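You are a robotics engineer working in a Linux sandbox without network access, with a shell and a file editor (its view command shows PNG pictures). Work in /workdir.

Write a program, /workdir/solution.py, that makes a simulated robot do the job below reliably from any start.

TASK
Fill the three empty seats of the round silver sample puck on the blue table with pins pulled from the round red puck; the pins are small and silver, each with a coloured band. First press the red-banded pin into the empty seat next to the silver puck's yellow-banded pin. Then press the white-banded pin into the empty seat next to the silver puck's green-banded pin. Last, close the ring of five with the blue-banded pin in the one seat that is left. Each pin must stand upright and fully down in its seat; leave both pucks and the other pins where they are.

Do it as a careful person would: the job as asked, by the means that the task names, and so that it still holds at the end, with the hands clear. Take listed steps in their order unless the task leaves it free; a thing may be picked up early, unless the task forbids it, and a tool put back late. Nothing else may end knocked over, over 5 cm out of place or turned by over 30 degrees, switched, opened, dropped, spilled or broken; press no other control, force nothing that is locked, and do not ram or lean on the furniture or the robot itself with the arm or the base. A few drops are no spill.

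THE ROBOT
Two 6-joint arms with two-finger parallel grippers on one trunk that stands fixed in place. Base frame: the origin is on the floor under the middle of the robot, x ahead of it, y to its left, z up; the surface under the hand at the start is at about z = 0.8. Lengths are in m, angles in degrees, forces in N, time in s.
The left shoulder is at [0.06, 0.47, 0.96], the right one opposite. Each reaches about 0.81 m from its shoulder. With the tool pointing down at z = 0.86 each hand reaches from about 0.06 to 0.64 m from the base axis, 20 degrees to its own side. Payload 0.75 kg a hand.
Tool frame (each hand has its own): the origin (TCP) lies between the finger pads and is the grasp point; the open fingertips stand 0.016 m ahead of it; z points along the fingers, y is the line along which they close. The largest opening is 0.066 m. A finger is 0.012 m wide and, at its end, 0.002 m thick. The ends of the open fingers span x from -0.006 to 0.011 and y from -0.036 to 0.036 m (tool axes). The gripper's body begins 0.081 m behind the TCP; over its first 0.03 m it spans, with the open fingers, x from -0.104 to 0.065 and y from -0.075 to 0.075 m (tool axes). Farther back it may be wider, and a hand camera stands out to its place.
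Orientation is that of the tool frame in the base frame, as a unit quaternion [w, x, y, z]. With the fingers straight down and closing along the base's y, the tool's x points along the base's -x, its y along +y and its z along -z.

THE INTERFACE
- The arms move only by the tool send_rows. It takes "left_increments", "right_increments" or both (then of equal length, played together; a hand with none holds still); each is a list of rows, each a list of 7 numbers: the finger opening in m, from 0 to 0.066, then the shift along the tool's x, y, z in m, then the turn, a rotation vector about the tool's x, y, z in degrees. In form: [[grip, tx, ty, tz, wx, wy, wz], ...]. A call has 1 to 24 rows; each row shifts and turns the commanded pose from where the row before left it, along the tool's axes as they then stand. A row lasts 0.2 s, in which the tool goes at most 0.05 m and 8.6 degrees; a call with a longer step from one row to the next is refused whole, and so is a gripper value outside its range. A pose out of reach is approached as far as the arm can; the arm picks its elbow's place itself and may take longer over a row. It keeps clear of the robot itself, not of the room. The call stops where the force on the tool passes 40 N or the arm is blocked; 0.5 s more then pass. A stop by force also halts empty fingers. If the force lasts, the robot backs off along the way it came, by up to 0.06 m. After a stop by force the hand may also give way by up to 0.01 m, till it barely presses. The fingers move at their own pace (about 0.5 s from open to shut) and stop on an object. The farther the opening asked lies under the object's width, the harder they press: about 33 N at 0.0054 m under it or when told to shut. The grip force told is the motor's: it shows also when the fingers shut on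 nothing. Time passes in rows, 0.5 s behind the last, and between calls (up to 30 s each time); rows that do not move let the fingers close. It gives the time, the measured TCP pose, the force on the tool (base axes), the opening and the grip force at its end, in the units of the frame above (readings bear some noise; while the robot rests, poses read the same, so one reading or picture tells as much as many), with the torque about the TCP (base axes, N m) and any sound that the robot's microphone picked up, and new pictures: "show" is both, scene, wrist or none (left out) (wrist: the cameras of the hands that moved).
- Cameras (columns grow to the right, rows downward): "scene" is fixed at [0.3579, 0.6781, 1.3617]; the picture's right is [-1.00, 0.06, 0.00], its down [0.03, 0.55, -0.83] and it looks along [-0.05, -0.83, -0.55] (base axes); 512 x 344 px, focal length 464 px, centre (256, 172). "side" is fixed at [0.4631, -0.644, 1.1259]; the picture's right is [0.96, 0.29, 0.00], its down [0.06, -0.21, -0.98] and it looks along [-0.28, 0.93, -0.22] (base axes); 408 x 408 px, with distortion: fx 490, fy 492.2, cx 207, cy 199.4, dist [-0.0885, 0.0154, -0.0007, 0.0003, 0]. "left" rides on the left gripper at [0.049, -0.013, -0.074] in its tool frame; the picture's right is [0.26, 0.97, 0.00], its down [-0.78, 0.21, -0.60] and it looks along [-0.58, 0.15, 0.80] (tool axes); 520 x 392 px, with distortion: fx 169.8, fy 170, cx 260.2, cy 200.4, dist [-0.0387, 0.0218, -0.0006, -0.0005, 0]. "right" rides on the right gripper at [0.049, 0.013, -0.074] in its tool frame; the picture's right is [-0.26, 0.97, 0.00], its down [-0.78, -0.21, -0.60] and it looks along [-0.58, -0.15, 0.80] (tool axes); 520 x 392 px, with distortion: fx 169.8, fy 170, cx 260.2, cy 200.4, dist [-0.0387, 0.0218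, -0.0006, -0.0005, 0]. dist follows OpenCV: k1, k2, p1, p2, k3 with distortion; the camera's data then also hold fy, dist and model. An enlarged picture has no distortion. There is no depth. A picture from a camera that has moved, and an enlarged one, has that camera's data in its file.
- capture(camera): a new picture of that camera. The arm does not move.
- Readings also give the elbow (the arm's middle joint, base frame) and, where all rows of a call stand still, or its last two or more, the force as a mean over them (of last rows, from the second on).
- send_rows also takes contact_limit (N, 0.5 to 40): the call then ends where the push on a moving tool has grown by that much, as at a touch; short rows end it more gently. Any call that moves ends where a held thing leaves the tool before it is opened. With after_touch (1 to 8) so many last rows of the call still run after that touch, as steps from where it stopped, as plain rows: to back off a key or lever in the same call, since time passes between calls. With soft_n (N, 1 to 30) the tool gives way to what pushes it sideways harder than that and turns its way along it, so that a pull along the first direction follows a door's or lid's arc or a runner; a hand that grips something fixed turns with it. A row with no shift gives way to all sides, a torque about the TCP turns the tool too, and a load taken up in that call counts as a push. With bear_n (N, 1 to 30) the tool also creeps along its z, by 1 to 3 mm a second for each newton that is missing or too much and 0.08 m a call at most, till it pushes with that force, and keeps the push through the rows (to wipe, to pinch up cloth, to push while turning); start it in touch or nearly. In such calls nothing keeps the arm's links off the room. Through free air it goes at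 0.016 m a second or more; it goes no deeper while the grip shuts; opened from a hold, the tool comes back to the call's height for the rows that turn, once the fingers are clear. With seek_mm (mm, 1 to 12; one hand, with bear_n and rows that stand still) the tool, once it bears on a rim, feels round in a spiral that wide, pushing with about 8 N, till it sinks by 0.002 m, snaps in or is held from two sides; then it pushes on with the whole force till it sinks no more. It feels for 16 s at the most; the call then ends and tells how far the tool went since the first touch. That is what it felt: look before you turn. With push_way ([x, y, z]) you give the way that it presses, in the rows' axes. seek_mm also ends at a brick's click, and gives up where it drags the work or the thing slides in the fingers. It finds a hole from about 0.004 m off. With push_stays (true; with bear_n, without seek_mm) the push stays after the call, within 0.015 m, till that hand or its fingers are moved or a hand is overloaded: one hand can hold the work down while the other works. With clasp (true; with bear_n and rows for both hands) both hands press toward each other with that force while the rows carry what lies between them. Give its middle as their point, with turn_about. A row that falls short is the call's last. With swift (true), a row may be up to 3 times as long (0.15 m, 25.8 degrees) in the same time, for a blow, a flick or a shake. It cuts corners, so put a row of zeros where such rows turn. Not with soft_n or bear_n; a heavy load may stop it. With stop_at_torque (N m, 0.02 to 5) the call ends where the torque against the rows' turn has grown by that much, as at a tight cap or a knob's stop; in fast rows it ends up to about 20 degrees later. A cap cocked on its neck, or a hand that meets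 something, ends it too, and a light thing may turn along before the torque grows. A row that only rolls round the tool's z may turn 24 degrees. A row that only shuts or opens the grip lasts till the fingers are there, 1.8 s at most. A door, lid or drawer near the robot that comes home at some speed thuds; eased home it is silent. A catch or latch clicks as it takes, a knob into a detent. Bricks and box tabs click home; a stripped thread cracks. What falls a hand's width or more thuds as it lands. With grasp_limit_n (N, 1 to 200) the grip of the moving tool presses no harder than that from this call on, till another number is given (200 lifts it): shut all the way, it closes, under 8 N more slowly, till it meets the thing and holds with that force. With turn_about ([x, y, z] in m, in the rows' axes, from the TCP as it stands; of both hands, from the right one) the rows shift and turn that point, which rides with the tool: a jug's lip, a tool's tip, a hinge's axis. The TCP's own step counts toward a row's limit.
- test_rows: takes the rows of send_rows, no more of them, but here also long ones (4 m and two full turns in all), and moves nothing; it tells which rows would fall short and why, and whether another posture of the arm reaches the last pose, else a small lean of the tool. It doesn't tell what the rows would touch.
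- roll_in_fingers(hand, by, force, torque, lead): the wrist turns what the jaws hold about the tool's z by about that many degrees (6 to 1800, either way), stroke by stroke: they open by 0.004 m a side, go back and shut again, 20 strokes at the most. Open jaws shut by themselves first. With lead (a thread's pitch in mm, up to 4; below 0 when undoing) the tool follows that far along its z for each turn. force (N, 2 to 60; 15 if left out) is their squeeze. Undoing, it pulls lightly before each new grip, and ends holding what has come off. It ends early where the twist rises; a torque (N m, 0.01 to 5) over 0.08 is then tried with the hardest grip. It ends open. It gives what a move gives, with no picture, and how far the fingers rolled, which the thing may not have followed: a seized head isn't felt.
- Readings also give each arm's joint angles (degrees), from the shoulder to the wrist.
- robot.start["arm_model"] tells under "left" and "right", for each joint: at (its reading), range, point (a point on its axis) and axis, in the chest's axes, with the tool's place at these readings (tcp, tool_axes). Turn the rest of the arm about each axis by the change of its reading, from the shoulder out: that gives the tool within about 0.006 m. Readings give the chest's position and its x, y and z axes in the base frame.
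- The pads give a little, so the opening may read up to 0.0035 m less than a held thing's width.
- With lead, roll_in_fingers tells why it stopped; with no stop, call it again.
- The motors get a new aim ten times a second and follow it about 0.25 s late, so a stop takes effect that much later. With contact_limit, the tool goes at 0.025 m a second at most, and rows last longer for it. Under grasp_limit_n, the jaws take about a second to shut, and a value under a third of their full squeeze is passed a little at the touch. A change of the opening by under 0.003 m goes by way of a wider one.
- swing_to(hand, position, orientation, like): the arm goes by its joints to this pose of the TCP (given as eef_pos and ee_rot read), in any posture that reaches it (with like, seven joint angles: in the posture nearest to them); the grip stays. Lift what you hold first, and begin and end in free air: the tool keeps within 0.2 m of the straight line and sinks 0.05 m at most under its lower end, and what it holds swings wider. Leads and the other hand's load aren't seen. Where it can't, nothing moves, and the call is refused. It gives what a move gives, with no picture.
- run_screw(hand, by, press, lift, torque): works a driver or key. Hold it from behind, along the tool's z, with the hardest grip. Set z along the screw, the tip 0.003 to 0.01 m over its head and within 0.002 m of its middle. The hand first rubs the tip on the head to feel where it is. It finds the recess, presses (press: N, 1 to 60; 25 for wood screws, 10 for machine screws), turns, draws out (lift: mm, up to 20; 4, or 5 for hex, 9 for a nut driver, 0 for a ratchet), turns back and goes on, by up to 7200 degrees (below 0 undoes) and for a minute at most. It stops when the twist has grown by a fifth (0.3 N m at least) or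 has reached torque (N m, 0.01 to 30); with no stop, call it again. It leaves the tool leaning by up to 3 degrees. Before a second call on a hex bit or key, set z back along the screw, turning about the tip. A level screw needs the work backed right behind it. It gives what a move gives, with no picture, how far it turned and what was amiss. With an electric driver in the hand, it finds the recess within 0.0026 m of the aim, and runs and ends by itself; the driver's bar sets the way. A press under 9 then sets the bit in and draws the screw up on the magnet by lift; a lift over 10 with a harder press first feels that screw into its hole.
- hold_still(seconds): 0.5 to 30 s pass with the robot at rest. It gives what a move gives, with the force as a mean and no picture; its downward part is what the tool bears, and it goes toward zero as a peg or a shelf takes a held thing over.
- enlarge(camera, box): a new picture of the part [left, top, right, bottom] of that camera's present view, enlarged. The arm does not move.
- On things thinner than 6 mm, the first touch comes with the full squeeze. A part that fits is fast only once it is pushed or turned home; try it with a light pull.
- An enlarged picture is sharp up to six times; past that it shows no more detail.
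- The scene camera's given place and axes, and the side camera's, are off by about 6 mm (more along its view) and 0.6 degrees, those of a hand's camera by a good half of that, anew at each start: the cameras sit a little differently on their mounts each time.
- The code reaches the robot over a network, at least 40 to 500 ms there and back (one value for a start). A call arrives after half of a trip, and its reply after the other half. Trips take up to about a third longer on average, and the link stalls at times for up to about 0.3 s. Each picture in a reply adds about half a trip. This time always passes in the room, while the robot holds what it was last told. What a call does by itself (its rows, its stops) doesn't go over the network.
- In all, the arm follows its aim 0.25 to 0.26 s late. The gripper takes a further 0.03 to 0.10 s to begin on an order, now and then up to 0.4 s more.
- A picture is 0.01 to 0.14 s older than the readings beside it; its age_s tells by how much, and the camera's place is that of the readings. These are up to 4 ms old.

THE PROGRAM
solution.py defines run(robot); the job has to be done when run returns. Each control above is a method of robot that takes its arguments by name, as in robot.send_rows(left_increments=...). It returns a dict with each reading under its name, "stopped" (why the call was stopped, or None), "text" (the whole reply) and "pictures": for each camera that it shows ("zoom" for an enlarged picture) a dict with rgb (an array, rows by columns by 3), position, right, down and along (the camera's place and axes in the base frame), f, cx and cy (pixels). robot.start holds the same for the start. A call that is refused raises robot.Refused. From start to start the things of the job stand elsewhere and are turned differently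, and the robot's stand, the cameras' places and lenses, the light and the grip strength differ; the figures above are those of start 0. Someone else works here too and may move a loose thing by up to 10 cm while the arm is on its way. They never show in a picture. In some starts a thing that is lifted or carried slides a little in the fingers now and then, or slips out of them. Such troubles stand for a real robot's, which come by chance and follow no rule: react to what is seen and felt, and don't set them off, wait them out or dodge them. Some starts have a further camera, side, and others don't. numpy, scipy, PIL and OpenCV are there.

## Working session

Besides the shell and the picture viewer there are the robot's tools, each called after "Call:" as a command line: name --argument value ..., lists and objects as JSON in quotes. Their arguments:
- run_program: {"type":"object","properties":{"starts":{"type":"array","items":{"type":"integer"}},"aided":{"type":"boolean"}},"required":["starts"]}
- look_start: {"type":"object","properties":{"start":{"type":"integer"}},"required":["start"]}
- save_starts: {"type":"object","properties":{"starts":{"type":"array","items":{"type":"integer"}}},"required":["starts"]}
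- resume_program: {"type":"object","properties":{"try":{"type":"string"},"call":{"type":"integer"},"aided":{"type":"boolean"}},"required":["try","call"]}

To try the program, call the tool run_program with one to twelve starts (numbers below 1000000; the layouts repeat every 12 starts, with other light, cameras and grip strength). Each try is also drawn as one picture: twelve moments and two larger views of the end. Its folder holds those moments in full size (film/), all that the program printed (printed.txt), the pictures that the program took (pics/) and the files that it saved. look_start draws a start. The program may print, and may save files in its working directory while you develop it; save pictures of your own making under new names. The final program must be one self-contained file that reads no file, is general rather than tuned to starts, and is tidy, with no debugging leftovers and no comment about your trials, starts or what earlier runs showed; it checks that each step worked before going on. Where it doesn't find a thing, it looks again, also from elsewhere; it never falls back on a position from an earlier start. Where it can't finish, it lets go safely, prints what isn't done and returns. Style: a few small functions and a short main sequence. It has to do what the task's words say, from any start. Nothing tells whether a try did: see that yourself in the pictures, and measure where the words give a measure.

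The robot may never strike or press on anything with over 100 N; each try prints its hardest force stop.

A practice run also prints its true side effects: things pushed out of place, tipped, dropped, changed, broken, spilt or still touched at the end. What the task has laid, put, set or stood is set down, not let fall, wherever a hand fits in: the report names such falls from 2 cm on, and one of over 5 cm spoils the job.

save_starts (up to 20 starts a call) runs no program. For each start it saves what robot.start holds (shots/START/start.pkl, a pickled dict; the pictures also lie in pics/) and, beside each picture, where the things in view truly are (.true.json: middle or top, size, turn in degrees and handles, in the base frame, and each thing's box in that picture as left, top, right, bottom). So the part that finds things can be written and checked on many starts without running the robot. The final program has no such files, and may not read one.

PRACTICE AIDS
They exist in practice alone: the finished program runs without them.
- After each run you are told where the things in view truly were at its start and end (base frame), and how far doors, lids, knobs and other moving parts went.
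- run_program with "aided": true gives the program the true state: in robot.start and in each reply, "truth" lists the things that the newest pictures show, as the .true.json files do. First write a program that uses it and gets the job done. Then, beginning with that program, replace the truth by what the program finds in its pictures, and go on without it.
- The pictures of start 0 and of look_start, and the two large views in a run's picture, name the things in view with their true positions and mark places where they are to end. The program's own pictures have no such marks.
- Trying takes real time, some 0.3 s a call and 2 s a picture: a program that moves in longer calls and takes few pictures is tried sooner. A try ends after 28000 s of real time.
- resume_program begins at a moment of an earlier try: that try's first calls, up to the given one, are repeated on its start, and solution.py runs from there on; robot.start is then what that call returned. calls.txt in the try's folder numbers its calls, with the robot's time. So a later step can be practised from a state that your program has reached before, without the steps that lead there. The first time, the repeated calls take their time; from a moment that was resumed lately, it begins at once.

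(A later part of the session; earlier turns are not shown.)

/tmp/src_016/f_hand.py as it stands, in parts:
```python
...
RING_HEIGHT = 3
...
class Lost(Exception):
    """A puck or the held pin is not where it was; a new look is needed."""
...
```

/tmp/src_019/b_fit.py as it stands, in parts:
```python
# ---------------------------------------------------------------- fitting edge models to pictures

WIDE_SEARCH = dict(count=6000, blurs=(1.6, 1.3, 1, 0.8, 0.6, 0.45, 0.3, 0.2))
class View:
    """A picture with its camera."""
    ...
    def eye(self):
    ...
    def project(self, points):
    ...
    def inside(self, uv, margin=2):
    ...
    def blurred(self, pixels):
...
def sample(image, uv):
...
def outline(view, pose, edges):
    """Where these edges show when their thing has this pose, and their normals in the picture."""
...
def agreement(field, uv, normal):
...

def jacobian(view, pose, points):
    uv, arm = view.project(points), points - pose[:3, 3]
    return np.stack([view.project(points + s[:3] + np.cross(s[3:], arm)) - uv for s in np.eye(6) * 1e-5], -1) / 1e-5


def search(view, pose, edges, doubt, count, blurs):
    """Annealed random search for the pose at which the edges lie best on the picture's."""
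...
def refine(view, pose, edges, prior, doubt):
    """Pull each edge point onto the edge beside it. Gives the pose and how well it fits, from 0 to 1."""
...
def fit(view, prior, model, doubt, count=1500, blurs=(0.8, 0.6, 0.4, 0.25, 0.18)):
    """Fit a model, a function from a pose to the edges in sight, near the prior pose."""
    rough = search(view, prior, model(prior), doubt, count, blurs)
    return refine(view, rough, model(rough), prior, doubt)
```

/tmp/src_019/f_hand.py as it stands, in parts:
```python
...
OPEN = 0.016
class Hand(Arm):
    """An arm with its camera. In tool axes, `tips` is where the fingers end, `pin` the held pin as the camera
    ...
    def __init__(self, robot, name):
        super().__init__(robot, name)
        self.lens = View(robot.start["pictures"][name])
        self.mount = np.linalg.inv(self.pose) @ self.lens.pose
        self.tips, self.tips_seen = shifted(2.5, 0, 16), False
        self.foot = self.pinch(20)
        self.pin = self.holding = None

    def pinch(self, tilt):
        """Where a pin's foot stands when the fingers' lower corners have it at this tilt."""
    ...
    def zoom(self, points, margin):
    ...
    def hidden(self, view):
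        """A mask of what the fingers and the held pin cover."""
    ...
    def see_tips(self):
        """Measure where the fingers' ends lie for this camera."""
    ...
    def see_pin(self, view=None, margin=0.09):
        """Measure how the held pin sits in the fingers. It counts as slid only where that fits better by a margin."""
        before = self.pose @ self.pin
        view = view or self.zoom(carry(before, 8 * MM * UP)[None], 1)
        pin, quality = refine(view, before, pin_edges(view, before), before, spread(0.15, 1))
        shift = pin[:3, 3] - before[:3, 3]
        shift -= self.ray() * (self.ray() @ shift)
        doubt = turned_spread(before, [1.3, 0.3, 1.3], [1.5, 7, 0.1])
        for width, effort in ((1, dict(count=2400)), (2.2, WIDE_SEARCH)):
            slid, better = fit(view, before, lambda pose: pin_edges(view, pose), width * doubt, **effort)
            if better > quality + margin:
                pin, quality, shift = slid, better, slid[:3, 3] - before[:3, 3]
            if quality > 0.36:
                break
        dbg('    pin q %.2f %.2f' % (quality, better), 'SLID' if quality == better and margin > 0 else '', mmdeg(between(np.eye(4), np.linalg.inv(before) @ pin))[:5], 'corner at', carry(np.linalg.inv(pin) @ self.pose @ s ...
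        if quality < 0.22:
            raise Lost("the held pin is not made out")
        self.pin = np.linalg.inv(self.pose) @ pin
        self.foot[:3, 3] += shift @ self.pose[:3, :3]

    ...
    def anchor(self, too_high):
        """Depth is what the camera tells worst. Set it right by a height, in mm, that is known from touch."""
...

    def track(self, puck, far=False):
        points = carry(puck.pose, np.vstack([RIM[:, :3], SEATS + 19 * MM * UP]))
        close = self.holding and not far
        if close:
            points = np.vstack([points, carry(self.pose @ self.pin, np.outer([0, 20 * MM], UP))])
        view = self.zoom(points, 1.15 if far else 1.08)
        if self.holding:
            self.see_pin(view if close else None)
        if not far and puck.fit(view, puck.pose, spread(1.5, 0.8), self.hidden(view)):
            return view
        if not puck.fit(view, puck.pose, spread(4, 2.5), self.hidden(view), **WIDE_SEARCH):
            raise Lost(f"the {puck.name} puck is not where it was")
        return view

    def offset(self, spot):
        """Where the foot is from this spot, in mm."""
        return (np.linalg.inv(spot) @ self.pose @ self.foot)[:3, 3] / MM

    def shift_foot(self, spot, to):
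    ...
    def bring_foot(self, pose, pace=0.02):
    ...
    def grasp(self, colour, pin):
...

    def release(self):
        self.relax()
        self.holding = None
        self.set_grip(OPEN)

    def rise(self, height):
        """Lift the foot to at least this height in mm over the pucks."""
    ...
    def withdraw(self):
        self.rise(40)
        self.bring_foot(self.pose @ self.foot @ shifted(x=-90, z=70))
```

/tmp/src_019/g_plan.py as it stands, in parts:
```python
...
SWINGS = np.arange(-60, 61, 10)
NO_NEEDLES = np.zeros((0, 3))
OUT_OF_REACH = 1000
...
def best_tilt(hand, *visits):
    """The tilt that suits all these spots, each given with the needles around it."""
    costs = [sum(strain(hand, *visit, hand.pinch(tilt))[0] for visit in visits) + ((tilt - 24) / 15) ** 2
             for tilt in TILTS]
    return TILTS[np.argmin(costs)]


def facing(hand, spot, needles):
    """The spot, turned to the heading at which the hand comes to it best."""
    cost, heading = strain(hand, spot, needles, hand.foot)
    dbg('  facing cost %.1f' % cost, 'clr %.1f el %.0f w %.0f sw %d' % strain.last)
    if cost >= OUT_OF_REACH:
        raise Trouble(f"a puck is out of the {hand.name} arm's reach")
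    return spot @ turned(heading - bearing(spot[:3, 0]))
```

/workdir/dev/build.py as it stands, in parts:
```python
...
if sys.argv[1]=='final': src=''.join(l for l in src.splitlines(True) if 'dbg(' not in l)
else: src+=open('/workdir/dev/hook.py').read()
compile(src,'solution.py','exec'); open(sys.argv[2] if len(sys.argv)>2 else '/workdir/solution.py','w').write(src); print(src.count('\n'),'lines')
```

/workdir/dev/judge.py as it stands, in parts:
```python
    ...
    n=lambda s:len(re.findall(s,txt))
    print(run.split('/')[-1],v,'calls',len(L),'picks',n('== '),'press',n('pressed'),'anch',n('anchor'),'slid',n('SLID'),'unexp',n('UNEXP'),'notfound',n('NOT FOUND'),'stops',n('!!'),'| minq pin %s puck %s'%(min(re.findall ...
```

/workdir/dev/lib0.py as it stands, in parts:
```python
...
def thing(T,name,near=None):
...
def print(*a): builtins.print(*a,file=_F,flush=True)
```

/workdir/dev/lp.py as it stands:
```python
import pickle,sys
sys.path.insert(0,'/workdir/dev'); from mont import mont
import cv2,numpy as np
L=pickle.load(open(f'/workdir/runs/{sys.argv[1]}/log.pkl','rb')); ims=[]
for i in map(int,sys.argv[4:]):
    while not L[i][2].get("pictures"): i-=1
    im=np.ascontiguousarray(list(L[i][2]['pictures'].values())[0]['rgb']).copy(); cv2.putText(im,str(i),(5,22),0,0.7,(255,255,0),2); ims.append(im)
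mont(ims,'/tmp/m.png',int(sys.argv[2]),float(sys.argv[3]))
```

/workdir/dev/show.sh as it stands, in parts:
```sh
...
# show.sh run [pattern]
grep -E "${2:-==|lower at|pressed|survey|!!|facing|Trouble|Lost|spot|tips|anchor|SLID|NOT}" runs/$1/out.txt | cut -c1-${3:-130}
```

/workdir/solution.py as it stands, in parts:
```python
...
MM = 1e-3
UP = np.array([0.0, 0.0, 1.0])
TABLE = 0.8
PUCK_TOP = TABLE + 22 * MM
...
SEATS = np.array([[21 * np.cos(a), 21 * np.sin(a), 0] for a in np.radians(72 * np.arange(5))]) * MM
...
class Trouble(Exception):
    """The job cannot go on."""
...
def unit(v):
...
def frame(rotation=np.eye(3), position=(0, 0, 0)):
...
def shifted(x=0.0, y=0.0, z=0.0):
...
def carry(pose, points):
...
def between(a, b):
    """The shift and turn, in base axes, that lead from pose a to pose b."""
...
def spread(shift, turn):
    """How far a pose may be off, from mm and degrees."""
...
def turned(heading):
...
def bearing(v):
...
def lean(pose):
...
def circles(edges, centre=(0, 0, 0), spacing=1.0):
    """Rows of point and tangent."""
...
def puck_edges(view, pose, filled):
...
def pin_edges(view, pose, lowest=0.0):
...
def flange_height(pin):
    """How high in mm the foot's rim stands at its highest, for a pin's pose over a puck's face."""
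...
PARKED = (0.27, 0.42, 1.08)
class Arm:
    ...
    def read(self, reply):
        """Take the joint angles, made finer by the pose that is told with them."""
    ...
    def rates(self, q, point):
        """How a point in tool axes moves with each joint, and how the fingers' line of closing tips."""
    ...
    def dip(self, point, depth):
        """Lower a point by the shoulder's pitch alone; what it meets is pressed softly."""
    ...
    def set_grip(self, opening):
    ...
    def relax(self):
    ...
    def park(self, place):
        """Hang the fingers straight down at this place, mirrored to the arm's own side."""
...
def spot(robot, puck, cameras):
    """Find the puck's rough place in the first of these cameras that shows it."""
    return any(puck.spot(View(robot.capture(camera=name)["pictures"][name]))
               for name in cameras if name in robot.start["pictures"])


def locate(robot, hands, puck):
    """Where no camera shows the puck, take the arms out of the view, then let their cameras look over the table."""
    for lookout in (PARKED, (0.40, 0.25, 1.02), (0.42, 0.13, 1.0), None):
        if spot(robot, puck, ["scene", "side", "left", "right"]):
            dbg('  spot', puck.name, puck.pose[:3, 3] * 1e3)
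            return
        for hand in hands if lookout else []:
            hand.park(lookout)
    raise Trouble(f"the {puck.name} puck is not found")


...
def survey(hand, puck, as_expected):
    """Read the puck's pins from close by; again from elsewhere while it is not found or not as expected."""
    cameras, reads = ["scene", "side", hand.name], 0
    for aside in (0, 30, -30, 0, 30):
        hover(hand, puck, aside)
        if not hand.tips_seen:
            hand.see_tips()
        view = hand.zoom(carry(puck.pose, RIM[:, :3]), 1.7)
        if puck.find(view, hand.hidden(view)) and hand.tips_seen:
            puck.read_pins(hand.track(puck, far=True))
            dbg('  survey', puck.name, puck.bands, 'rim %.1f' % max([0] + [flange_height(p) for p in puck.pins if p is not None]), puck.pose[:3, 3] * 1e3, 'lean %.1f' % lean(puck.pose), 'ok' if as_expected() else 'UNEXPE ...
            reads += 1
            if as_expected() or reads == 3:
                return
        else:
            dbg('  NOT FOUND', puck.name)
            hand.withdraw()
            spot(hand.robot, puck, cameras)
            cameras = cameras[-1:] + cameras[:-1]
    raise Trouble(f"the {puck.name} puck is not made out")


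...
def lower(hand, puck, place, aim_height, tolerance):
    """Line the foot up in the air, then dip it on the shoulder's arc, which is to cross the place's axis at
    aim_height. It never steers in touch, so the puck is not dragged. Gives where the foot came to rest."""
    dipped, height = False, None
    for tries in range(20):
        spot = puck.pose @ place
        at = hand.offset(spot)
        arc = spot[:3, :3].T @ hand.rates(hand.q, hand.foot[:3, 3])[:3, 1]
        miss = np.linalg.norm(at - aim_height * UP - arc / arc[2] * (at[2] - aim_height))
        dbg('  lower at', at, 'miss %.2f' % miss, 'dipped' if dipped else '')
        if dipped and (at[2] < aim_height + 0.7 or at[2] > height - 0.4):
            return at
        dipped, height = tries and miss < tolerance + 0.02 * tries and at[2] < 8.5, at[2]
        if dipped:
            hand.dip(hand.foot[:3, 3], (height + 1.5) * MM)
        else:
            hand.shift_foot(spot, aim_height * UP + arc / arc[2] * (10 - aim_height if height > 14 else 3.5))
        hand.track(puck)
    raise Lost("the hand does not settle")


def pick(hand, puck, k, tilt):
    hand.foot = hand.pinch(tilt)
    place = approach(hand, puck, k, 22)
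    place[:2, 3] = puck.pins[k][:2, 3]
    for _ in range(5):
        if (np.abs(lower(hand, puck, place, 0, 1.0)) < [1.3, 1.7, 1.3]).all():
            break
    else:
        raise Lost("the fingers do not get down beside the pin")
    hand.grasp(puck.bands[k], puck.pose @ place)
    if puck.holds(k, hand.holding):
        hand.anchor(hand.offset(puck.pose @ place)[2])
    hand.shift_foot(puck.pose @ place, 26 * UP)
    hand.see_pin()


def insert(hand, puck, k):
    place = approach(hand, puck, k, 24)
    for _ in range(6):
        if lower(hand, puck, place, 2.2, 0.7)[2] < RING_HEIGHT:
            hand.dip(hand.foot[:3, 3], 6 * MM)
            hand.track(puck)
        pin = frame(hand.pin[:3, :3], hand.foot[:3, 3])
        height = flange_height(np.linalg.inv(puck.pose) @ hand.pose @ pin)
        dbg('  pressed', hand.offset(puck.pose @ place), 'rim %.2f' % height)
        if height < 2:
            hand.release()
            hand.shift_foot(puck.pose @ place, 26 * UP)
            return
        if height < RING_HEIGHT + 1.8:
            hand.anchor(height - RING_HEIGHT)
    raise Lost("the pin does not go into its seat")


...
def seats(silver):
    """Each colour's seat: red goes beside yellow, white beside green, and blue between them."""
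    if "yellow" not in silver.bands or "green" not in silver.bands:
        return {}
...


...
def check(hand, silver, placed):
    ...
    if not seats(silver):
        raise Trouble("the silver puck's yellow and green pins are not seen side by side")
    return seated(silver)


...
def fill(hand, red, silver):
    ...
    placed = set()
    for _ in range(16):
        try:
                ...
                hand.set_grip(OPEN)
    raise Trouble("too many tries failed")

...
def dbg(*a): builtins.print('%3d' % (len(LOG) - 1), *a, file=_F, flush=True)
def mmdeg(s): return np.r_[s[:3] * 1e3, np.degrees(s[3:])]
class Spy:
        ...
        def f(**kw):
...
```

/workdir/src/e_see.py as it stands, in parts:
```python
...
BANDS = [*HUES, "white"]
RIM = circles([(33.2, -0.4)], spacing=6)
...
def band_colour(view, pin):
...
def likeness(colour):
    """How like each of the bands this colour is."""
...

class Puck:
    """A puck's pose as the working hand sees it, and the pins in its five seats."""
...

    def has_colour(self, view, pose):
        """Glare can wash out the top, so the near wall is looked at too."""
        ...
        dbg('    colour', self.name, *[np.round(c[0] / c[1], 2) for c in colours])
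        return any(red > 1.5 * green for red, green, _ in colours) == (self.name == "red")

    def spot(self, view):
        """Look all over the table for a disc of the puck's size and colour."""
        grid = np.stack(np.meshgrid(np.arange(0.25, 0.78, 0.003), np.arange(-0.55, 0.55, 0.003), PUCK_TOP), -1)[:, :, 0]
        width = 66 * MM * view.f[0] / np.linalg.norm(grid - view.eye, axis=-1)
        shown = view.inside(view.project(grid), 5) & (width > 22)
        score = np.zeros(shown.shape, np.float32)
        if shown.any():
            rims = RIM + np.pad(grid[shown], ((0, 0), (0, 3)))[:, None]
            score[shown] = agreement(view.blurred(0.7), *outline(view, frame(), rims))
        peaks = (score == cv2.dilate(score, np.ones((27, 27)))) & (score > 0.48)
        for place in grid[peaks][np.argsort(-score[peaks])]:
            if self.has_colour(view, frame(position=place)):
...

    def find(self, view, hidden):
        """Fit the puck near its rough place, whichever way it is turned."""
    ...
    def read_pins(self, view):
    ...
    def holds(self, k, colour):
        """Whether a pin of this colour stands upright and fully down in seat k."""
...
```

View /tmp/m.png

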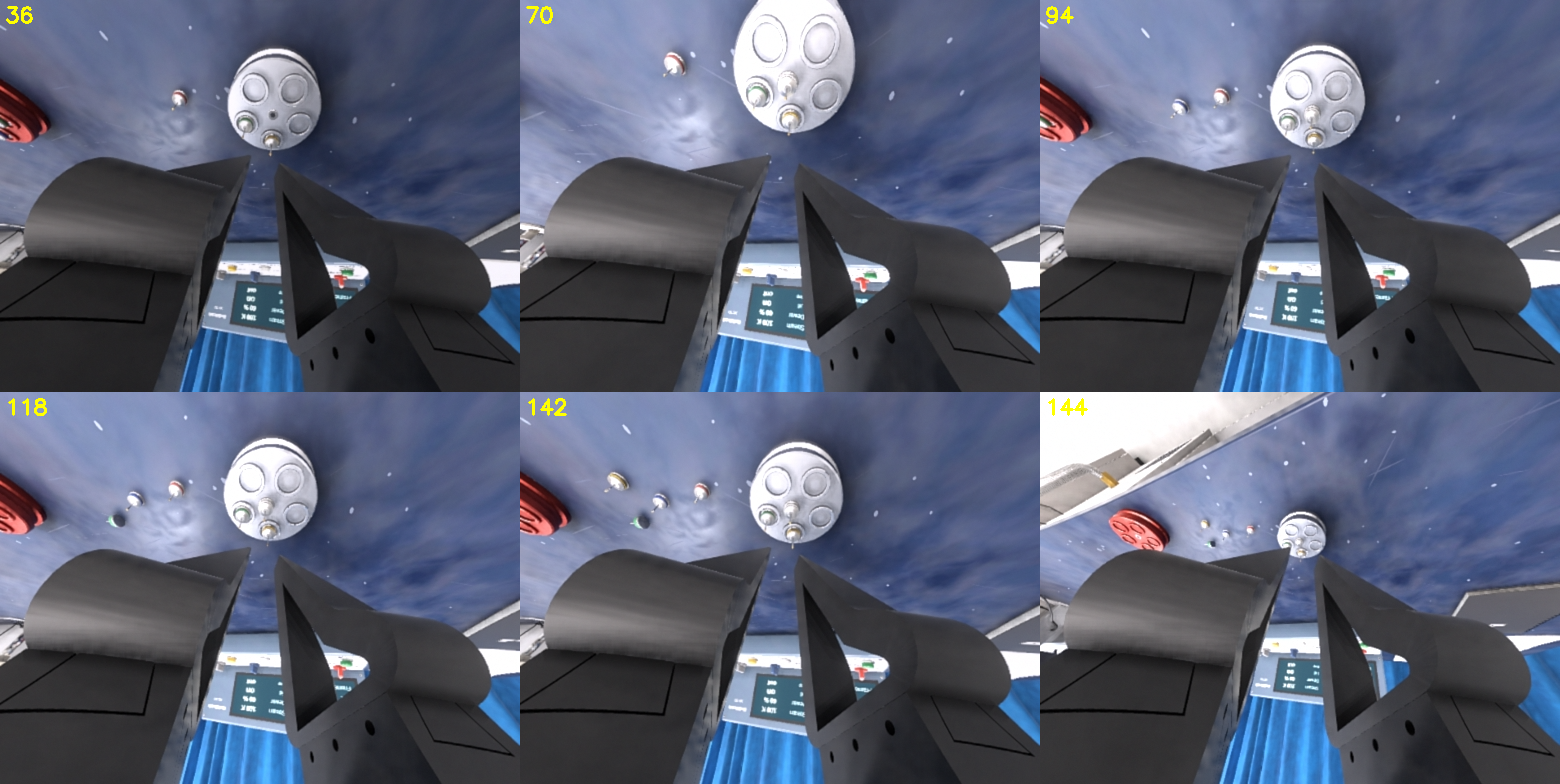

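```bash
cd /workdir && python3 - <<'E'
import sys; sys.path.insert(0,'/workdir/dev'); from ed import *
sub('b_fit.py','''def jacobian(view, pose, points):''','''def likely_places(view, grid, allowed, edges, blur, apart):
    """The places of a grid, so many cells apart, where these edges lie best on the picture's, with their scores."""
    score = np.zeros(allowed.shape, np.float32)
    allowed = allowed & view.inside(view.project(grid), 5)
    if allowed.any():
        shapes = edges + np.pad(grid[allowed], ((0, 0), (0, 3)))[:, None]
        score[allowed] = agreement(view.blurred(blur), *outline(view, frame(), shapes))
    peaks = allowed & (score == cv2.dilate(score, np.ones((2 * apart + 1,) * 2)))
    return sorted(zip(grid[peaks], score[peaks]), key=lambda found: -found[1])


def jacobian(view, pose, points):''')
cut('e_see.py','class Puck:','    def has_colour(','''class Thing:
    """Something that holds or is a pin, with its pose as the working hand sees it."""

    def fit(self, view, prior, doubt, hidden, **effort):
        def model(pose):
            edges = self.edges(view, pose)
            return edges[sample(hidden, view.project(carry(pose, edges[:, :3]))) < 0.5]

        pose, quality = fit(view, prior, model, doubt, **effort)
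        dbg('    fit', self.name, 'q %.2f' % quality, mmdeg(between(prior, pose)))
        if quality > self.GOOD_FIT:
            self.pose = pose
        return quality > self.GOOD_FIT


class Puck(Thing):
    """A puck, the colours of the pins in its five seats, and their poses on it."""

    GOOD_FIT = 0.39
    EXTENT = np.vstack([RIM[:, :3], SEATS + 19 * MM * UP])

    def __init__(self, colour):
        self.name, self.is_red = colour + " puck", colour == "red"
        self.pose, self.bands, self.pins = None, [None] * 5, [None] * 5

    def edges(self, view, pose):
        return puck_edges(view, pose, self.bands)

    def seat(self, k):
        return self.pose @ frame(position=SEATS[k])

    def obstacles(self, but=None):
        return np.array([carry(self.pose, SEATS[k] + z * MM * UP)
                         for k in range(5) if self.bands[k] and k != but for z in (12, 15, 18)]).reshape(-1, 3)

''')
sub('e_see.py','== (self.name == "red")','== self.is_red')
cut('e_see.py','        grid = np.stack(','    def find(','''        grid = np.stack(np.meshgrid(np.arange(0.25, 0.78, 0.003), np.arange(-0.55, 0.55, 0.003), PUCK_TOP), -1)[:, :, 0]
        large = 66 * MM * view.f[0] / np.linalg.norm(grid - view.eye, axis=-1) > 22
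        for place, score in likely_places(view, grid, large, RIM, 0.7, 13):
            if score > 0.48 and self.has_colour(view, frame(position=place)):
                self.pose = frame(position=place)
                return True
        return False

''')
s=open('/workdir/src/e_see.py').read().rstrip('\n')+'''


class Stray(Thing):
    """A pin that stands free, on the table or in the middle of a puck. It is picked like a puck's only pin."""

    GOOD_FIT = 0.33
    EXTENT = circles([(10, 0), (10, 19)], spacing=8)[:, :3]

    def __init__(self, colour, pose, pucks):
        self.name, self.pose, self.pucks = colour + "-banded pin", pose, pucks
        self.bands, self.pins = [colour], [frame()]

    def edges(self, view, pose):
        return pin_edges(view, pose)

    def seat(self, _):
        return self.pose @ shifted(z=0.8)

    def obstacles(self, _):
        return np.vstack([part for puck in self.pucks for part in (puck.obstacles(), carry(puck.pose, RIM[:, :3]))])

    def find(self, view, hidden):
        """Look round the present pose for a standing pin with this band."""
        steps = np.arange(-70, 70, 1.2) * MM
        grid = carry(self.pose, np.stack(np.meshgrid(steps, steps, 0), -1)[:, :, 0])
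        off = np.min([np.linalg.norm((grid - puck.pose[:3, 3])[..., :2], axis=-1) for puck in self.pucks], 0) / MM
        grid[off < 11] += (PUCK_TOP - TABLE) * self.pose[:3, 2]
        axes = self.pose[:3, :3]
        edges = self.edges(view, self.pose)[::4] @ np.kron(np.eye(2), axes.T)
        for place, score in likely_places(view, grid, (off < 11) | (off > 34), edges, 1.5, 8)[:5]:
            dbg('    candidate', place * 1e3, '%.2f' % score)
            if self.fit(view, frame(axes, place), spread(3, 3), hidden, **WIDE_SEARCH):
                dbg('    band', band_colour(view, self.pose), likeness(band_colour(view, self.pose)))
                if BANDS[likeness(band_colour(view, self.pose)).argmax()] in self.bands:
                    return True
        return False


'''
open('/workdir/src/e_see.py','w').write(s)
cut('f_hand.py','    def track(','    def offset(','''    def track(self, thing, far=False):
        """Measure the thing and the held pin anew; from close by, in one picture."""
        points = carry(thing.pose, thing.EXTENT)
        close = self.holding and not far
        if close:
            points = np.vstack([points, carry(self.pose @ self.pin, np.outer([0, 20 * MM], UP))])
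        view = self.zoom(points, 1.15 if far else 1.08)
        if self.holding:
            self.see_pin(view if close else None)
        if not far and thing.fit(view, thing.pose, spread(1.5, 0.8), self.hidden(view)):
            return view
        if not thing.fit(view, thing.pose, spread(4, 2.5), self.hidden(view), **WIDE_SEARCH):
            raise Lost(f"the {thing.name} is not where it was")
        return view

''')
sub('f_hand.py','''        self.rise(40)
        self.bring_foot(self.pose @ self.foot @ shifted(x=-90, z=70))
''','''        self.rise(40)
        self.bring_foot(self.pose @ self.foot @ shifted(x=-90, z=70))

    def retire(self):
        self.withdraw()
        self.park(PARKED)
''')
s=open('/workdir/src/g_plan.py').read().replace('NO_NEEDLES','NOTHING').replace('with the needles around it','with the obstacles around it').replace('needles','obstacles').replace('f"a puck is out of the {hand.name} arm\'s reach"','f"the {hand.name} arm does not reach far enough"')
s=s.rstrip('\n')+'''


def reach(hand, puck):
    return np.linalg.norm((puck.pose[:3, 3] - hand.shoulder)[:2])


def free_place(hands, pucks, seen):
    """A place on the table, near its middle, where neither a pin nor a hand that holds it is over a puck."""
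    x = min(puck.pose[0, 3] for puck in pucks) - 0.01
    for y in sorted(np.arange(-0.5, 0.5, 0.01), key=abs):
        place = np.array([x, y, seen.pose[2, 3] - (PUCK_TOP - TABLE)])
        under = np.array([place + back * unit(hand.shoulder - place) for hand in hands for back in (0, 0.1)])
        if all(np.linalg.norm((under - puck.pose[:3, 3])[:, :2], axis=1).min() > 0.08 for puck in pucks):
            return frame(seen.pose[:3, :3], place)


'''
open('/workdir/src/g_plan.py','w').write(s)
E
cat > src/h_job.py <<'E'
# ---------------------------------------------------------------- looking

def spot(robot, puck, cameras):
    """Find the puck's rough place in the first of these cameras that shows it."""
    return any(puck.spot(View(robot.capture(camera=name)["pictures"][name]))
               for name in cameras if name in robot.start["pictures"])


def locate(robot, hands, puck):
    """Where no camera shows the puck, take the arms out of the view, then let their cameras look over the table."""
    for lookout in (PARKED, (0.40, 0.25, 1.02), (0.42, 0.13, 1.0), None):
        if spot(robot, puck, ["scene", "side", "left", "right"]):
            dbg('  spot', puck.name, puck.pose[:3, 3] * 1e3)
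            return
        for hand in hands if lookout else []:
            hand.park(lookout)
    raise Trouble(f"the {puck.name} is not found")


def hover(hand, pose, aside=0):
    """Bring the fingers well over this pose and all pins, coming in from above; short of it on a stretched arm."""
    out = pose[:3, 3] - hand.shoulder
    short = np.clip((np.linalg.norm(out[:2]) - 0.62) / MM / 3, 0, 27)
    height = 48 + max(PUCK_TOP - pose[2, 3], 0) / MM
    above = pose @ turned(bearing(out) - bearing(pose[:3, 0])) @ shifted(-short, aside, height)
    if not hand.holding:
        hand.foot = hand.pinch(best_tilt(hand, (above, NOTHING)))
    goal = facing(hand, above, NOTHING)
    if (hand.pose @ hand.foot)[2, 3] > goal[2, 3] + 0.08:
        hand.bring_foot(goal @ shifted(x=-60, z=70), 0.03)
    hand.rise(42)
    hand.bring_foot(goal, 0.015)


def survey(hand, puck, as_expected):
    """Read the puck's pins from close by; again from elsewhere while it is not found or not as expected."""
    cameras, reads = ["scene", "side", hand.name], 0
    for aside in (0, 30, -30, 0, 30):
        hover(hand, puck.pose, aside)
        if not hand.tips_seen:
            hand.see_tips()
        view = hand.zoom(carry(puck.pose, RIM[:, :3]), 1.7)
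        if puck.find(view, hand.hidden(view)) and hand.tips_seen:
            puck.read_pins(hand.track(puck, far=True))
            dbg('  survey', puck.name, puck.bands, 'rim %.1f' % max([0] + [flange_height(p) for p in puck.pins if p is not None]), puck.pose[:3, 3] * 1e3, 'lean %.1f' % lean(puck.pose), 'ok' if as_expected() else 'UNEXPECTED')
            reads += 1
            if as_expected() or reads == 3:
                return
        else:
            dbg('  NOT FOUND', puck.name)
            hand.withdraw()
            spot(hand.robot, puck, cameras)
            cameras = cameras[-1:] + cameras[:-1]
    raise Trouble(f"the {puck.name} is not made out")


def find_stray(hand, colour, first, red, silver):
    """Look for the pin at a first place on the table, then all along its way from puck to puck."""
    ends = np.array([[*puck.pose[:2, 3], first[2, 3]] for puck in (red, silver)])
    for pose in [first] + [frame(first[:3, :3], [1 - t, t] @ ends) for t in (0.5, 0.8, 0.2, 1, 0)]:
        with suppress(Trouble):
            hover(hand, pose)
            stray, view = Stray(colour, pose, (red, silver)), hand.zoom(carry(pose, RIM[:, :3]), 2.2)
            if stray.find(view, hand.hidden(view)):
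                dbg('  stray', colour, stray.pose[:3, 3] * 1e3)
                hover(hand, stray.pose)
                hand.track(stray, far=True)
                return stray
    raise Trouble(f"the {colour}-banded pin is not found standing")


# ---------------------------------------------------------------- taking and setting a pin

def approach(hand, thing, k, height):
    """Bring the foot to this height over seat k. Gives the seat, turned as the hand is, in the thing's axes."""
    place = np.linalg.inv(thing.pose) @ facing(hand, thing.seat(k), thing.obstacles(k))
    for level in (height + 12, height, height, height):
        hand.bring_foot(thing.pose @ place @ shifted(z=level), 0.008)
        hand.track(thing, far=True)
        off = np.linalg.inv(thing.pose @ place) @ hand.pose @ hand.foot
        dbg('  coarse', mmdeg(between(np.eye(4), off)))
        if level == height and lean(off) < 1.2 and np.linalg.norm(off[:2, 3]) < 4 * MM:
            break
    return place


def lower(hand, thing, place, aim_height, tolerance):
    """Line the foot up in the air, then dip it on the shoulder's arc, which is to cross the place's axis at
    aim_height. It never steers in touch, so the puck is not dragged. Gives where the foot came to rest."""
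    dipped, height = False, None
    for tries in range(20):
        spot = thing.pose @ place
        at = hand.offset(spot)
        arc = spot[:3, :3].T @ hand.rates(hand.q, hand.foot[:3, 3])[:3, 1]
        miss = np.linalg.norm(at - aim_height * UP - arc / arc[2] * (at[2] - aim_height))
        dbg('  lower at', at, 'miss %.2f' % miss, 'dipped' if dipped else '')
        if dipped and (at[2] < aim_height + 0.7 or at[2] > height - 0.4):
            return at
        dipped, height = tries and miss < tolerance + 0.02 * tries and at[2] < 8.5, at[2]
        if dipped:
            hand.dip(hand.foot[:3, 3], (height + thing.OVERSHOOT) * MM)
        else:
            hand.shift_foot(spot, aim_height * UP + arc / arc[2] * (10 - aim_height if height > 14 else 3.5))
        hand.track(thing)
    raise Lost("the hand does not settle")


def pick(hand, thing, colour, goal):
    """Take this pin, with the hand at a tilt that also suits the goal, a spot with the obstacles round it."""
    k = thing.bands.index(colour)
    tilt = best_tilt(hand, (thing.seat(k), thing.obstacles(k)), goal)
    dbg('==', colour, hand.name, 'tilt', tilt, 'from', thing.name)
    hand.foot = hand.pinch(tilt)
    place = approach(hand, thing, k, 22)
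    place[:2, 3] = thing.pins[k][:2, 3]
    if not any((np.abs(lower(hand, thing, place, 0, 1.0)) < [1.3, 1.7, 1.3]).all() for _ in range(6)):
        raise Lost("the fingers do not get down beside the pin")
    hand.grasp(colour, thing.pose @ place)
    if isinstance(thing, Puck) and thing.holds(k, colour):
        hand.anchor(hand.offset(thing.pose @ place)[2])
    hand.shift_foot(thing.pose @ place, 26 * UP)
    hand.see_pin()


def insert(hand, puck, k):
    """Press the held pin into seat k, and let go once its whole foot is seen to be down inside the ring."""
    place = approach(hand, puck, k, 24)
    for _ in range(6):
        if lower(hand, puck, place, 2.2, 0.7)[2] < RING_HEIGHT:
            hand.dip(hand.foot[:3, 3], 6 * MM)
            hand.track(puck)
        height = flange_height(np.linalg.inv(puck.pose) @ hand.pose @ frame(hand.pin[:3, :3], hand.foot[:3, 3]))
        dbg('  pressed', hand.offset(puck.pose @ place), 'rim %.2f' % height)
        if height < 2:
            hand.release(puck.pose @ place)
            return
        if height < RING_HEIGHT + 1.8:
            hand.anchor(height - RING_HEIGHT)
    raise Lost("the pin does not go into its seat")


def set_down(hand, place):
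    """Stand the held pin on the table: lower it till it sinks no more."""
    hover(hand, place)
    place = facing(hand, place, NOTHING)
    hand.bring_foot(place @ shifted(z=16), 0.008)
    for _ in range(8):
        height = hand.offset(place)[2]
        hand.dip(hand.foot[:3, 3], 8 * MM)
        dbg('  set down', height, hand.offset(place))
        if hand.offset(place)[2] > height - 1.5:
            break
    hand.release(frame(place[:3, :3], (hand.pose @ hand.foot)[:3, 3]))


# ---------------------------------------------------------------- the job

ORDER = ("red", "white", "blue")
LONGEST_REACH = 0.735


class Job:
    def __init__(self, robot):
        self.robot = robot
        self.hands = [Hand(robot, name) for name in ("left", "right")]
        self.pucks = self.red, self.silver = Puck("red"), Puck("silver")
        self.hand = self.helper = None

    def prepare(self):
        """Find the pucks and choose the arm. Only where neither reaches both does the other help."""
        for puck in self.pucks:
            locate(self.robot, self.hands, puck)
        self.hand, other = sorted(self.hands, key=lambda hand: max(reach(hand, puck) for puck in self.pucks))
        if max(reach(self.hand, puck) for puck in self.pucks) > LONGEST_REACH:
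            self.hand, other = sorted(self.hands, key=lambda hand: reach(hand, self.silver) - reach(hand, self.red))
            self.helper = other
        other.park(PARKED)

    def seats(self):
        """Each colour's seat: red goes beside yellow, white beside green, and blue between them."""
        bands = self.silver.bands
        for k in range(5):
            for way in (1, -1):
                if (bands[k], bands[(k - way) % 5]) == ("yellow", "green"):
                    return {colour: (k + n * way) % 5 for n, colour in enumerate(("red", "blue", "white"), 1)}
        return {}

    def seated(self):
        return {colour for colour, k in self.seats().items() if self.silver.holds(k, colour)}

    def check(self, placed):
        """Look which pins stand upright and fully down in their seats; more than once if it is not these."""
        survey(self.hand, self.silver,
               lambda: self.seats() and self.seated() == placed == {*self.silver.bands} & {*ORDER})
        if not self.seats():
            raise Trouble("the silver puck's yellow and green pins are not seen side by side")
        return self.seated()

    def in_red_puck(self, hand, colour):
        survey(hand, self.red, lambda: any(self.red.holds(k, colour) for k in range(5)))
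        return colour in self.red.bands

    def free_place(self, hand):
        return free_place(self.hands, self.pucks, self.red if hand is self.helper else self.silver)

    def hand_over(self, colour):
        """The helper stands the pin on the table, where the working hand reaches it."""
        self.hand.retire()
        for _ in range(4):
            with suppress(Lost):
                if not self.helper.holding and self.in_red_puck(self.helper, colour):
                    pick(self.helper, self.red, colour, (self.free_place(self.helper), NOTHING))
                if self.helper.holding:
                    set_down(self.helper, self.free_place(self.helper))
                break
        self.helper.retire()

    def source(self, colour):
        """What the pin is to be taken from: the red puck, unless it sits badly in the silver one or stands free."""
        if colour in self.silver.bands:
            return self.silver
        if self.helper:
            self.hand_over(colour)
        elif self.in_red_puck(self.hand, colour):
            return self.red
        return find_stray(self.hand, colour, self.free_place(self.hand), *self.pucks)

    def fill(self):
        """Work on the first pin that is not seated, till a look shows all three."""
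        placed = set()
        for _ in range(16):
            try:
                placed = self.check(placed)
                colour = self.hand.holding or next((colour for colour in ORDER if colour not in placed), None)
                if not colour:
                    return
                k = self.seats()[colour]
                if self.hand.holding:
                    insert(self.hand, self.silver, k)
                    placed.add(colour)
                else:
                    pick(self.hand, self.source(colour), colour, (self.silver.seat(k), self.silver.obstacles(k)))
            except Lost as why:
                dbg('Lost', why)
                print(f"Looking again: {why}.")
        raise Trouble("too many tries failed")

    def finish(self):
        """Leave the hands empty and clear."""
        for hand in filter(None, (self.helper, self.hand)):
            with suppress(Trouble, Lost, self.robot.Refused):
                if hand.holding:
                    set_down(hand, self.free_place(hand))
            with suppress(Trouble, Lost, self.robot.Refused):
                hand.retire()


def run(robot):
    job = Job(robot)
    try:
        job.prepare()
        job.fill()
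    except (Trouble, robot.Refused) as why:
        dbg('Trouble', why)
        print(f"Not done, as {why}. Pins not seen seated: {', '.join(c for c in ORDER if c not in job.seated())}.")
    job.finish()
E
python3 - <<'E'
import sys; sys.path.insert(0,'/workdir/dev'); from ed import *
sub('e_see.py','    GOOD_FIT = 0.39\n','    GOOD_FIT, OVERSHOOT = 0.39, 1.5\n')
sub('e_see.py','    GOOD_FIT = 0.33\n','    GOOD_FIT, OVERSHOOT = 0.33, 0.3\n')
sub('e_see.py','''"""Something that holds or is a pin, with its pose as the working hand sees it."""''','''"""Something that holds or is a pin, with its pose as the working hand sees it.

    EXTENT is what a picture of it has to show; OVERSHOOT is how far in mm the fingers aim past it to rest on it.
    """''')
sub('f_hand.py','''    def release(self):
        self.relax()
        self.holding = None
        self.set_grip(OPEN)
''','''    def release(self, spot):
        self.relax()
        self.holding = None
        self.set_grip(OPEN)
        self.shift_foot(spot, 26 * UP)
''')
sub('f_hand.py','''            self.holding = None
            raise Lost("the pin is not in the fingers")''','''            self.holding = None
            self.set_grip(OPEN)
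            raise Lost("the pin is not in the fingers")''')
sub('f_hand.py','''        self.withdraw()
        self.park(PARKED)''','''        if (self.pose @ self.foot)[2, 3] < PUCK_TOP + 0.1:
            self.withdraw()
        self.park(PARKED)''')
E
sed -i 's/fit \\w+ q/fit \\w+ puck q/' dev/judge.py
sed -i "s/'anch',n('anchor')/'stray',n(' stray '),'anch',n('anchor')/" dev/judge.py
sed -i 's/|NOT}/|NOT|stray|DROP|set down|cand|band }/' dev/show.sh
python3 dev/build.py dev; cat dev/drop.py >> solution.py; echo "DROP_AT = [4]; DROP_CARRIES = (1, 3, 5)" >> solution.py
```

```text
1074 lines
```

Call:
run_program --starts '[48]' --aided true

```text
start 48: the program ran to its end; ended at 138 s after 57 calls; force stops 0; side effects: puck a pin red was not pressed home; picture: runs/021_start48/film.png
truly, at the start (base frame, m): red sample pin middle [0.37, -0.071, 0.831], turned -90.0 degrees; seat of the silver sample puck top [0.456, 0.213, 0.822], turned -90.0 degrees; white sample pin middle [0.35, -0.056, 0.831], turned -90.0 degrees; seat of the silver sample puck top [0.424, 0.19, 0.822], turned -90.0 degrees; blue sample pin middle [0.39, -0.056, 0.831], turned -90.0 degrees; seat of the silver sample puck top [0.432, 0.213, 0.822], turned -90.0 degrees; yellow sample pin middle [0.358, -0.033, 0.831], turned -90.0 degrees; green sample pin middle [0.382, -0.033, 0.831], turned -90.0 degrees; red sample puck middle [0.37, -0.05, 0.812], turned -90.0 degrees; green sample pin middle [0.444, 0.175, 0.831], turned -90.0 degrees; yellow sample pin middle [0.464, 0.19, 0.831], turned -90.0 degrees; silver sample puck middle [0.444, 0.196, 0.812], turned -90.0 degrees; tool head middle [0.655, -0.204, 0.825], turned 147.0 degrees
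truly, at the end (base frame, m): red sample pin middle [0.427, 0.15, 0.809], turned -67.0 degrees; seat of the silver sample puck top [0.456, 0.213, 0.822], turned -90.0 degrees; white sample pin middle [0.35, -0.056, 0.831], turned -90.0 degrees; seat of the silver sample puck top [0.424, 0.19, 0.822], turned -90.0 degrees; blue sample pin middle [0.39, -0.056, 0.831], turned -90.0 degrees; seat of the silver sample puck top [0.432, 0.213, 0.822], turned -90.0 degrees; green sample pin middle [0.444, 0.175, 0.831], turned -90.0 degrees; yellow sample pin middle [0.358, -0.033, 0.831], turned -90.0 degrees; green sample pin middle [0.382, -0.033, 0.831], turned -90.0 degrees; silver sample puck middle [0.444, 0.196, 0.812], turned -90.0 degrees; yellow sample pin middle [0.464, 0.19, 0.831], turned -90.0 degrees; red sample puck middle [0.37, -0.05, 0.812], turned -90.0 degrees; x-ray lamp middle [0.614, -0.5, 0.885], turned -90.0 degrees; tool head middle [0.655, -0.204, 0.825], turned 147.0 degrees; right shutter lamp middle [0.599, -0.576, 0.885], turned -90.0 degrees; left shutter lamp middle [0.652, -0.423, 0.885], turned -90.0 degrees
truly, parts that move: cream cable tag turns from -70 (shut) to 70 (open) degrees: -0 at the start, -0 to -0 on the way, -0 at the end; yellow cable tag turns from -70 (shut) to 70 (open) degrees: 0 at the start, 0 to 0 on the way, 0 at the end; x-ray start button slides from 0 (shut) to 3 (open) mm: -0 at the start, -0 to -0 on the way, -0 at the end; table top drawer slides from 0 (shut) to 340 (open) mm: 0 at the start, 0 to 0 on the way, 0 at the end; x-ray off button slides from 0 (shut) to 3 (open) mm: -0 at the start, -0 to -0 on the way, -0 at the end; left shutter button slides from 0 (shut) to 3 (open) mm: -0 at the start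, -0 to -0 on the way, -0 at the end; right shutter button slides from 0 (shut) to 3 (open) mm: -0 at the start, -0 to -0 on the way, -0 at the end; scan button slides from 0 (shut) to 3 (open) mm: -0 at the start, -0 to -0 on the way, -0 at the end
Looking again: the pin is not in the fingers.
solution.py:189: RuntimeWarning: Mean of empty slice.
  pixel = np.linalg.norm(rows[:, :, :3], axis=2).mean() * MM
  ret = ret.dtype.type(ret / rcount)
solution.py:191: RuntimeWarning: invalid value encountered in divide
  gain, axes = np.linalg.eigh(flat.T @ flat / len(points))
EXC numpy.linalg.LinAlgError: Eigenvalues did not converge
```

```bash
cd /workdir && python3 - <<'E'
import sys; sys.path.insert(0,'/workdir/dev'); from ed import *
sub('b_fit.py','''    rough = search(view, prior, model(prior), doubt, count, blurs)
    return refine(view, rough, model(rough), prior, doubt)
''','''    pose, edges = prior, model(prior)
    if len(edges) > 60:
        pose = search(view, prior, edges, doubt, count, blurs)
        edges = model(pose)
    return refine(view, pose, edges, prior, doubt) if len(edges) > 60 else (prior, 0.0)
''')
E
sed -n '/Lost/,$p' runs/021_start48/out.txt | grep -v -E " dq |seat |colour" | cut -c1-150 | head -50; python3 dev/lp.py 021_start48 3 1 53 56
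```

```text
 43 Lost the pin is not in the fingers
 43   facing cost 0.0 clr 9.0 el 106 w 34 sw 0
 45     fit silver puck q 0.73 [ 0.87 -0.54 -0.37  1.16  1.12 -1.22]
 46     fit silver puck q 0.74 [ 0.08  0.14 -0.21  0.12  0.03 -0.02]
 46   survey silver puck ['yellow', None, None, None, 'green'] rim 0.1 [440.   199.68 819.26] lean 2.1 ok
 46   facing cost 0.0 clr 9.0 el 65 w 51 sw 0
 48     fit red puck q 0.75 [-0.02  0.17  0.02 -0.23 -0.51  0.75]
 49     fit red puck q 0.73 [-0.39  0.5  -0.93 -0.03 -0.07 -0.13]
 49   survey red puck ['blue', 'green', 'yellow', 'white', None] rim 0.1 [368.7  -42.77 819.3 ] lean 2.3 UNEXPECTED
 49   facing cost 0.0 clr 9.0 el 66 w 51 sw 0
 51     fit red puck q 0.75 [-0.11  0.38  1.15  1.01  0.38 -0.89]
 52     fit red puck q 0.73 [ 0.13  0.23 -0.79 -0.06 -0.06  0.03]
 52   survey red puck ['blue', 'green', 'yellow', 'white', None] rim 0.1 [368.29 -42.63 818.05] lean 2.1 UNEXPECTED
 52   facing cost 0.0 clr 9.0 el 65 w 51 sw 0
 54     fit red puck q 0.69 [-0.06  0.22  0.22 -0.32  0.62  0.28]
 55     fit red puck q 0.68 [ 0.17 -0.09 -0.24 -0.1   0.   -0.06]
 55   survey red puck ['blue', 'green', 'yellow', 'white', None] rim 0.1 [369.97 -44.09 821.21] lean 2.3 UNEXPECTED
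 55   facing cost 0.0 clr 9.0 el 103 w 36 sw 0
 57     candidate [316.65  49.02 794.8 ] 0.13
 57     fit red-banded pin q 0.05 [-9.95 -1.9   0.81 -0.01 -0.11 -0.  ]
 57     candidate [314.43  77.92 795.66] 0.12
 57     fit red-banded pin q 0.12 [ 1.8  -0.12  1.06  0.14 -6.13 -0.2 ]
 57     candidate [331.   126.77 797.52] 0.12
 57     fit red-banded pin q 0.13 [-0.87 -2.1  -0.61 -0.22 -0.4  -0.05]
 57     candidate [406.11  31.63 796.02] 0.10
 57 Traceback (most recent call last):
  File "solution.py", line 1072, in run
    try: _run(Spy(robot))
         ~~~~^^^^^^^^^^^^
  File "solution.py", line 1050, in run
    job.fill()
    ~~~~~~~~^^
  File "solution.py", line 1030, in fill
                    ~~~~~~~~~~~^^^^^^^^
  File "solution.py", line 1014, in source
  File "solution.py", line 852, in find_stray
    if stray.find(view, hand.hidden(view)):
       ~~~~~~~~~~^^^^^^^^^^^^^^^^^^^^^^^^^
  File "solution.py", line 580, in find
    if self.fit(view, frame(axes, place), spread(3, 3), hidden, **WIDE_SEARCH):
       ~~~~~~~~^^^^^^^^^^^^^^^^^^^^^^^^^^^^^^^^^^^^^^^^^^^^^^^^^^^^^^^^^^^^^^^
  File "solution.py", line 473, in fit
    pose, quality = fit(view, prior, model, doubt, **effort)
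                    ~~~^^^^^^^^^^^^^^^^^^^^^^^^^^^^^^^^^^^^^
  File "solution.py", line 227, in fit
    rough = search(view, prior, model(prior), doubt, count, blurs)
  File "solution.py", line 191, in search
    gain, axes = np.linalg.eigh(flat.T @ flat / len(points))
                 ~~~~~~~~~~~~~~^^^^^^^^^^^^^^^^^^^^^^^^^^^^^
```

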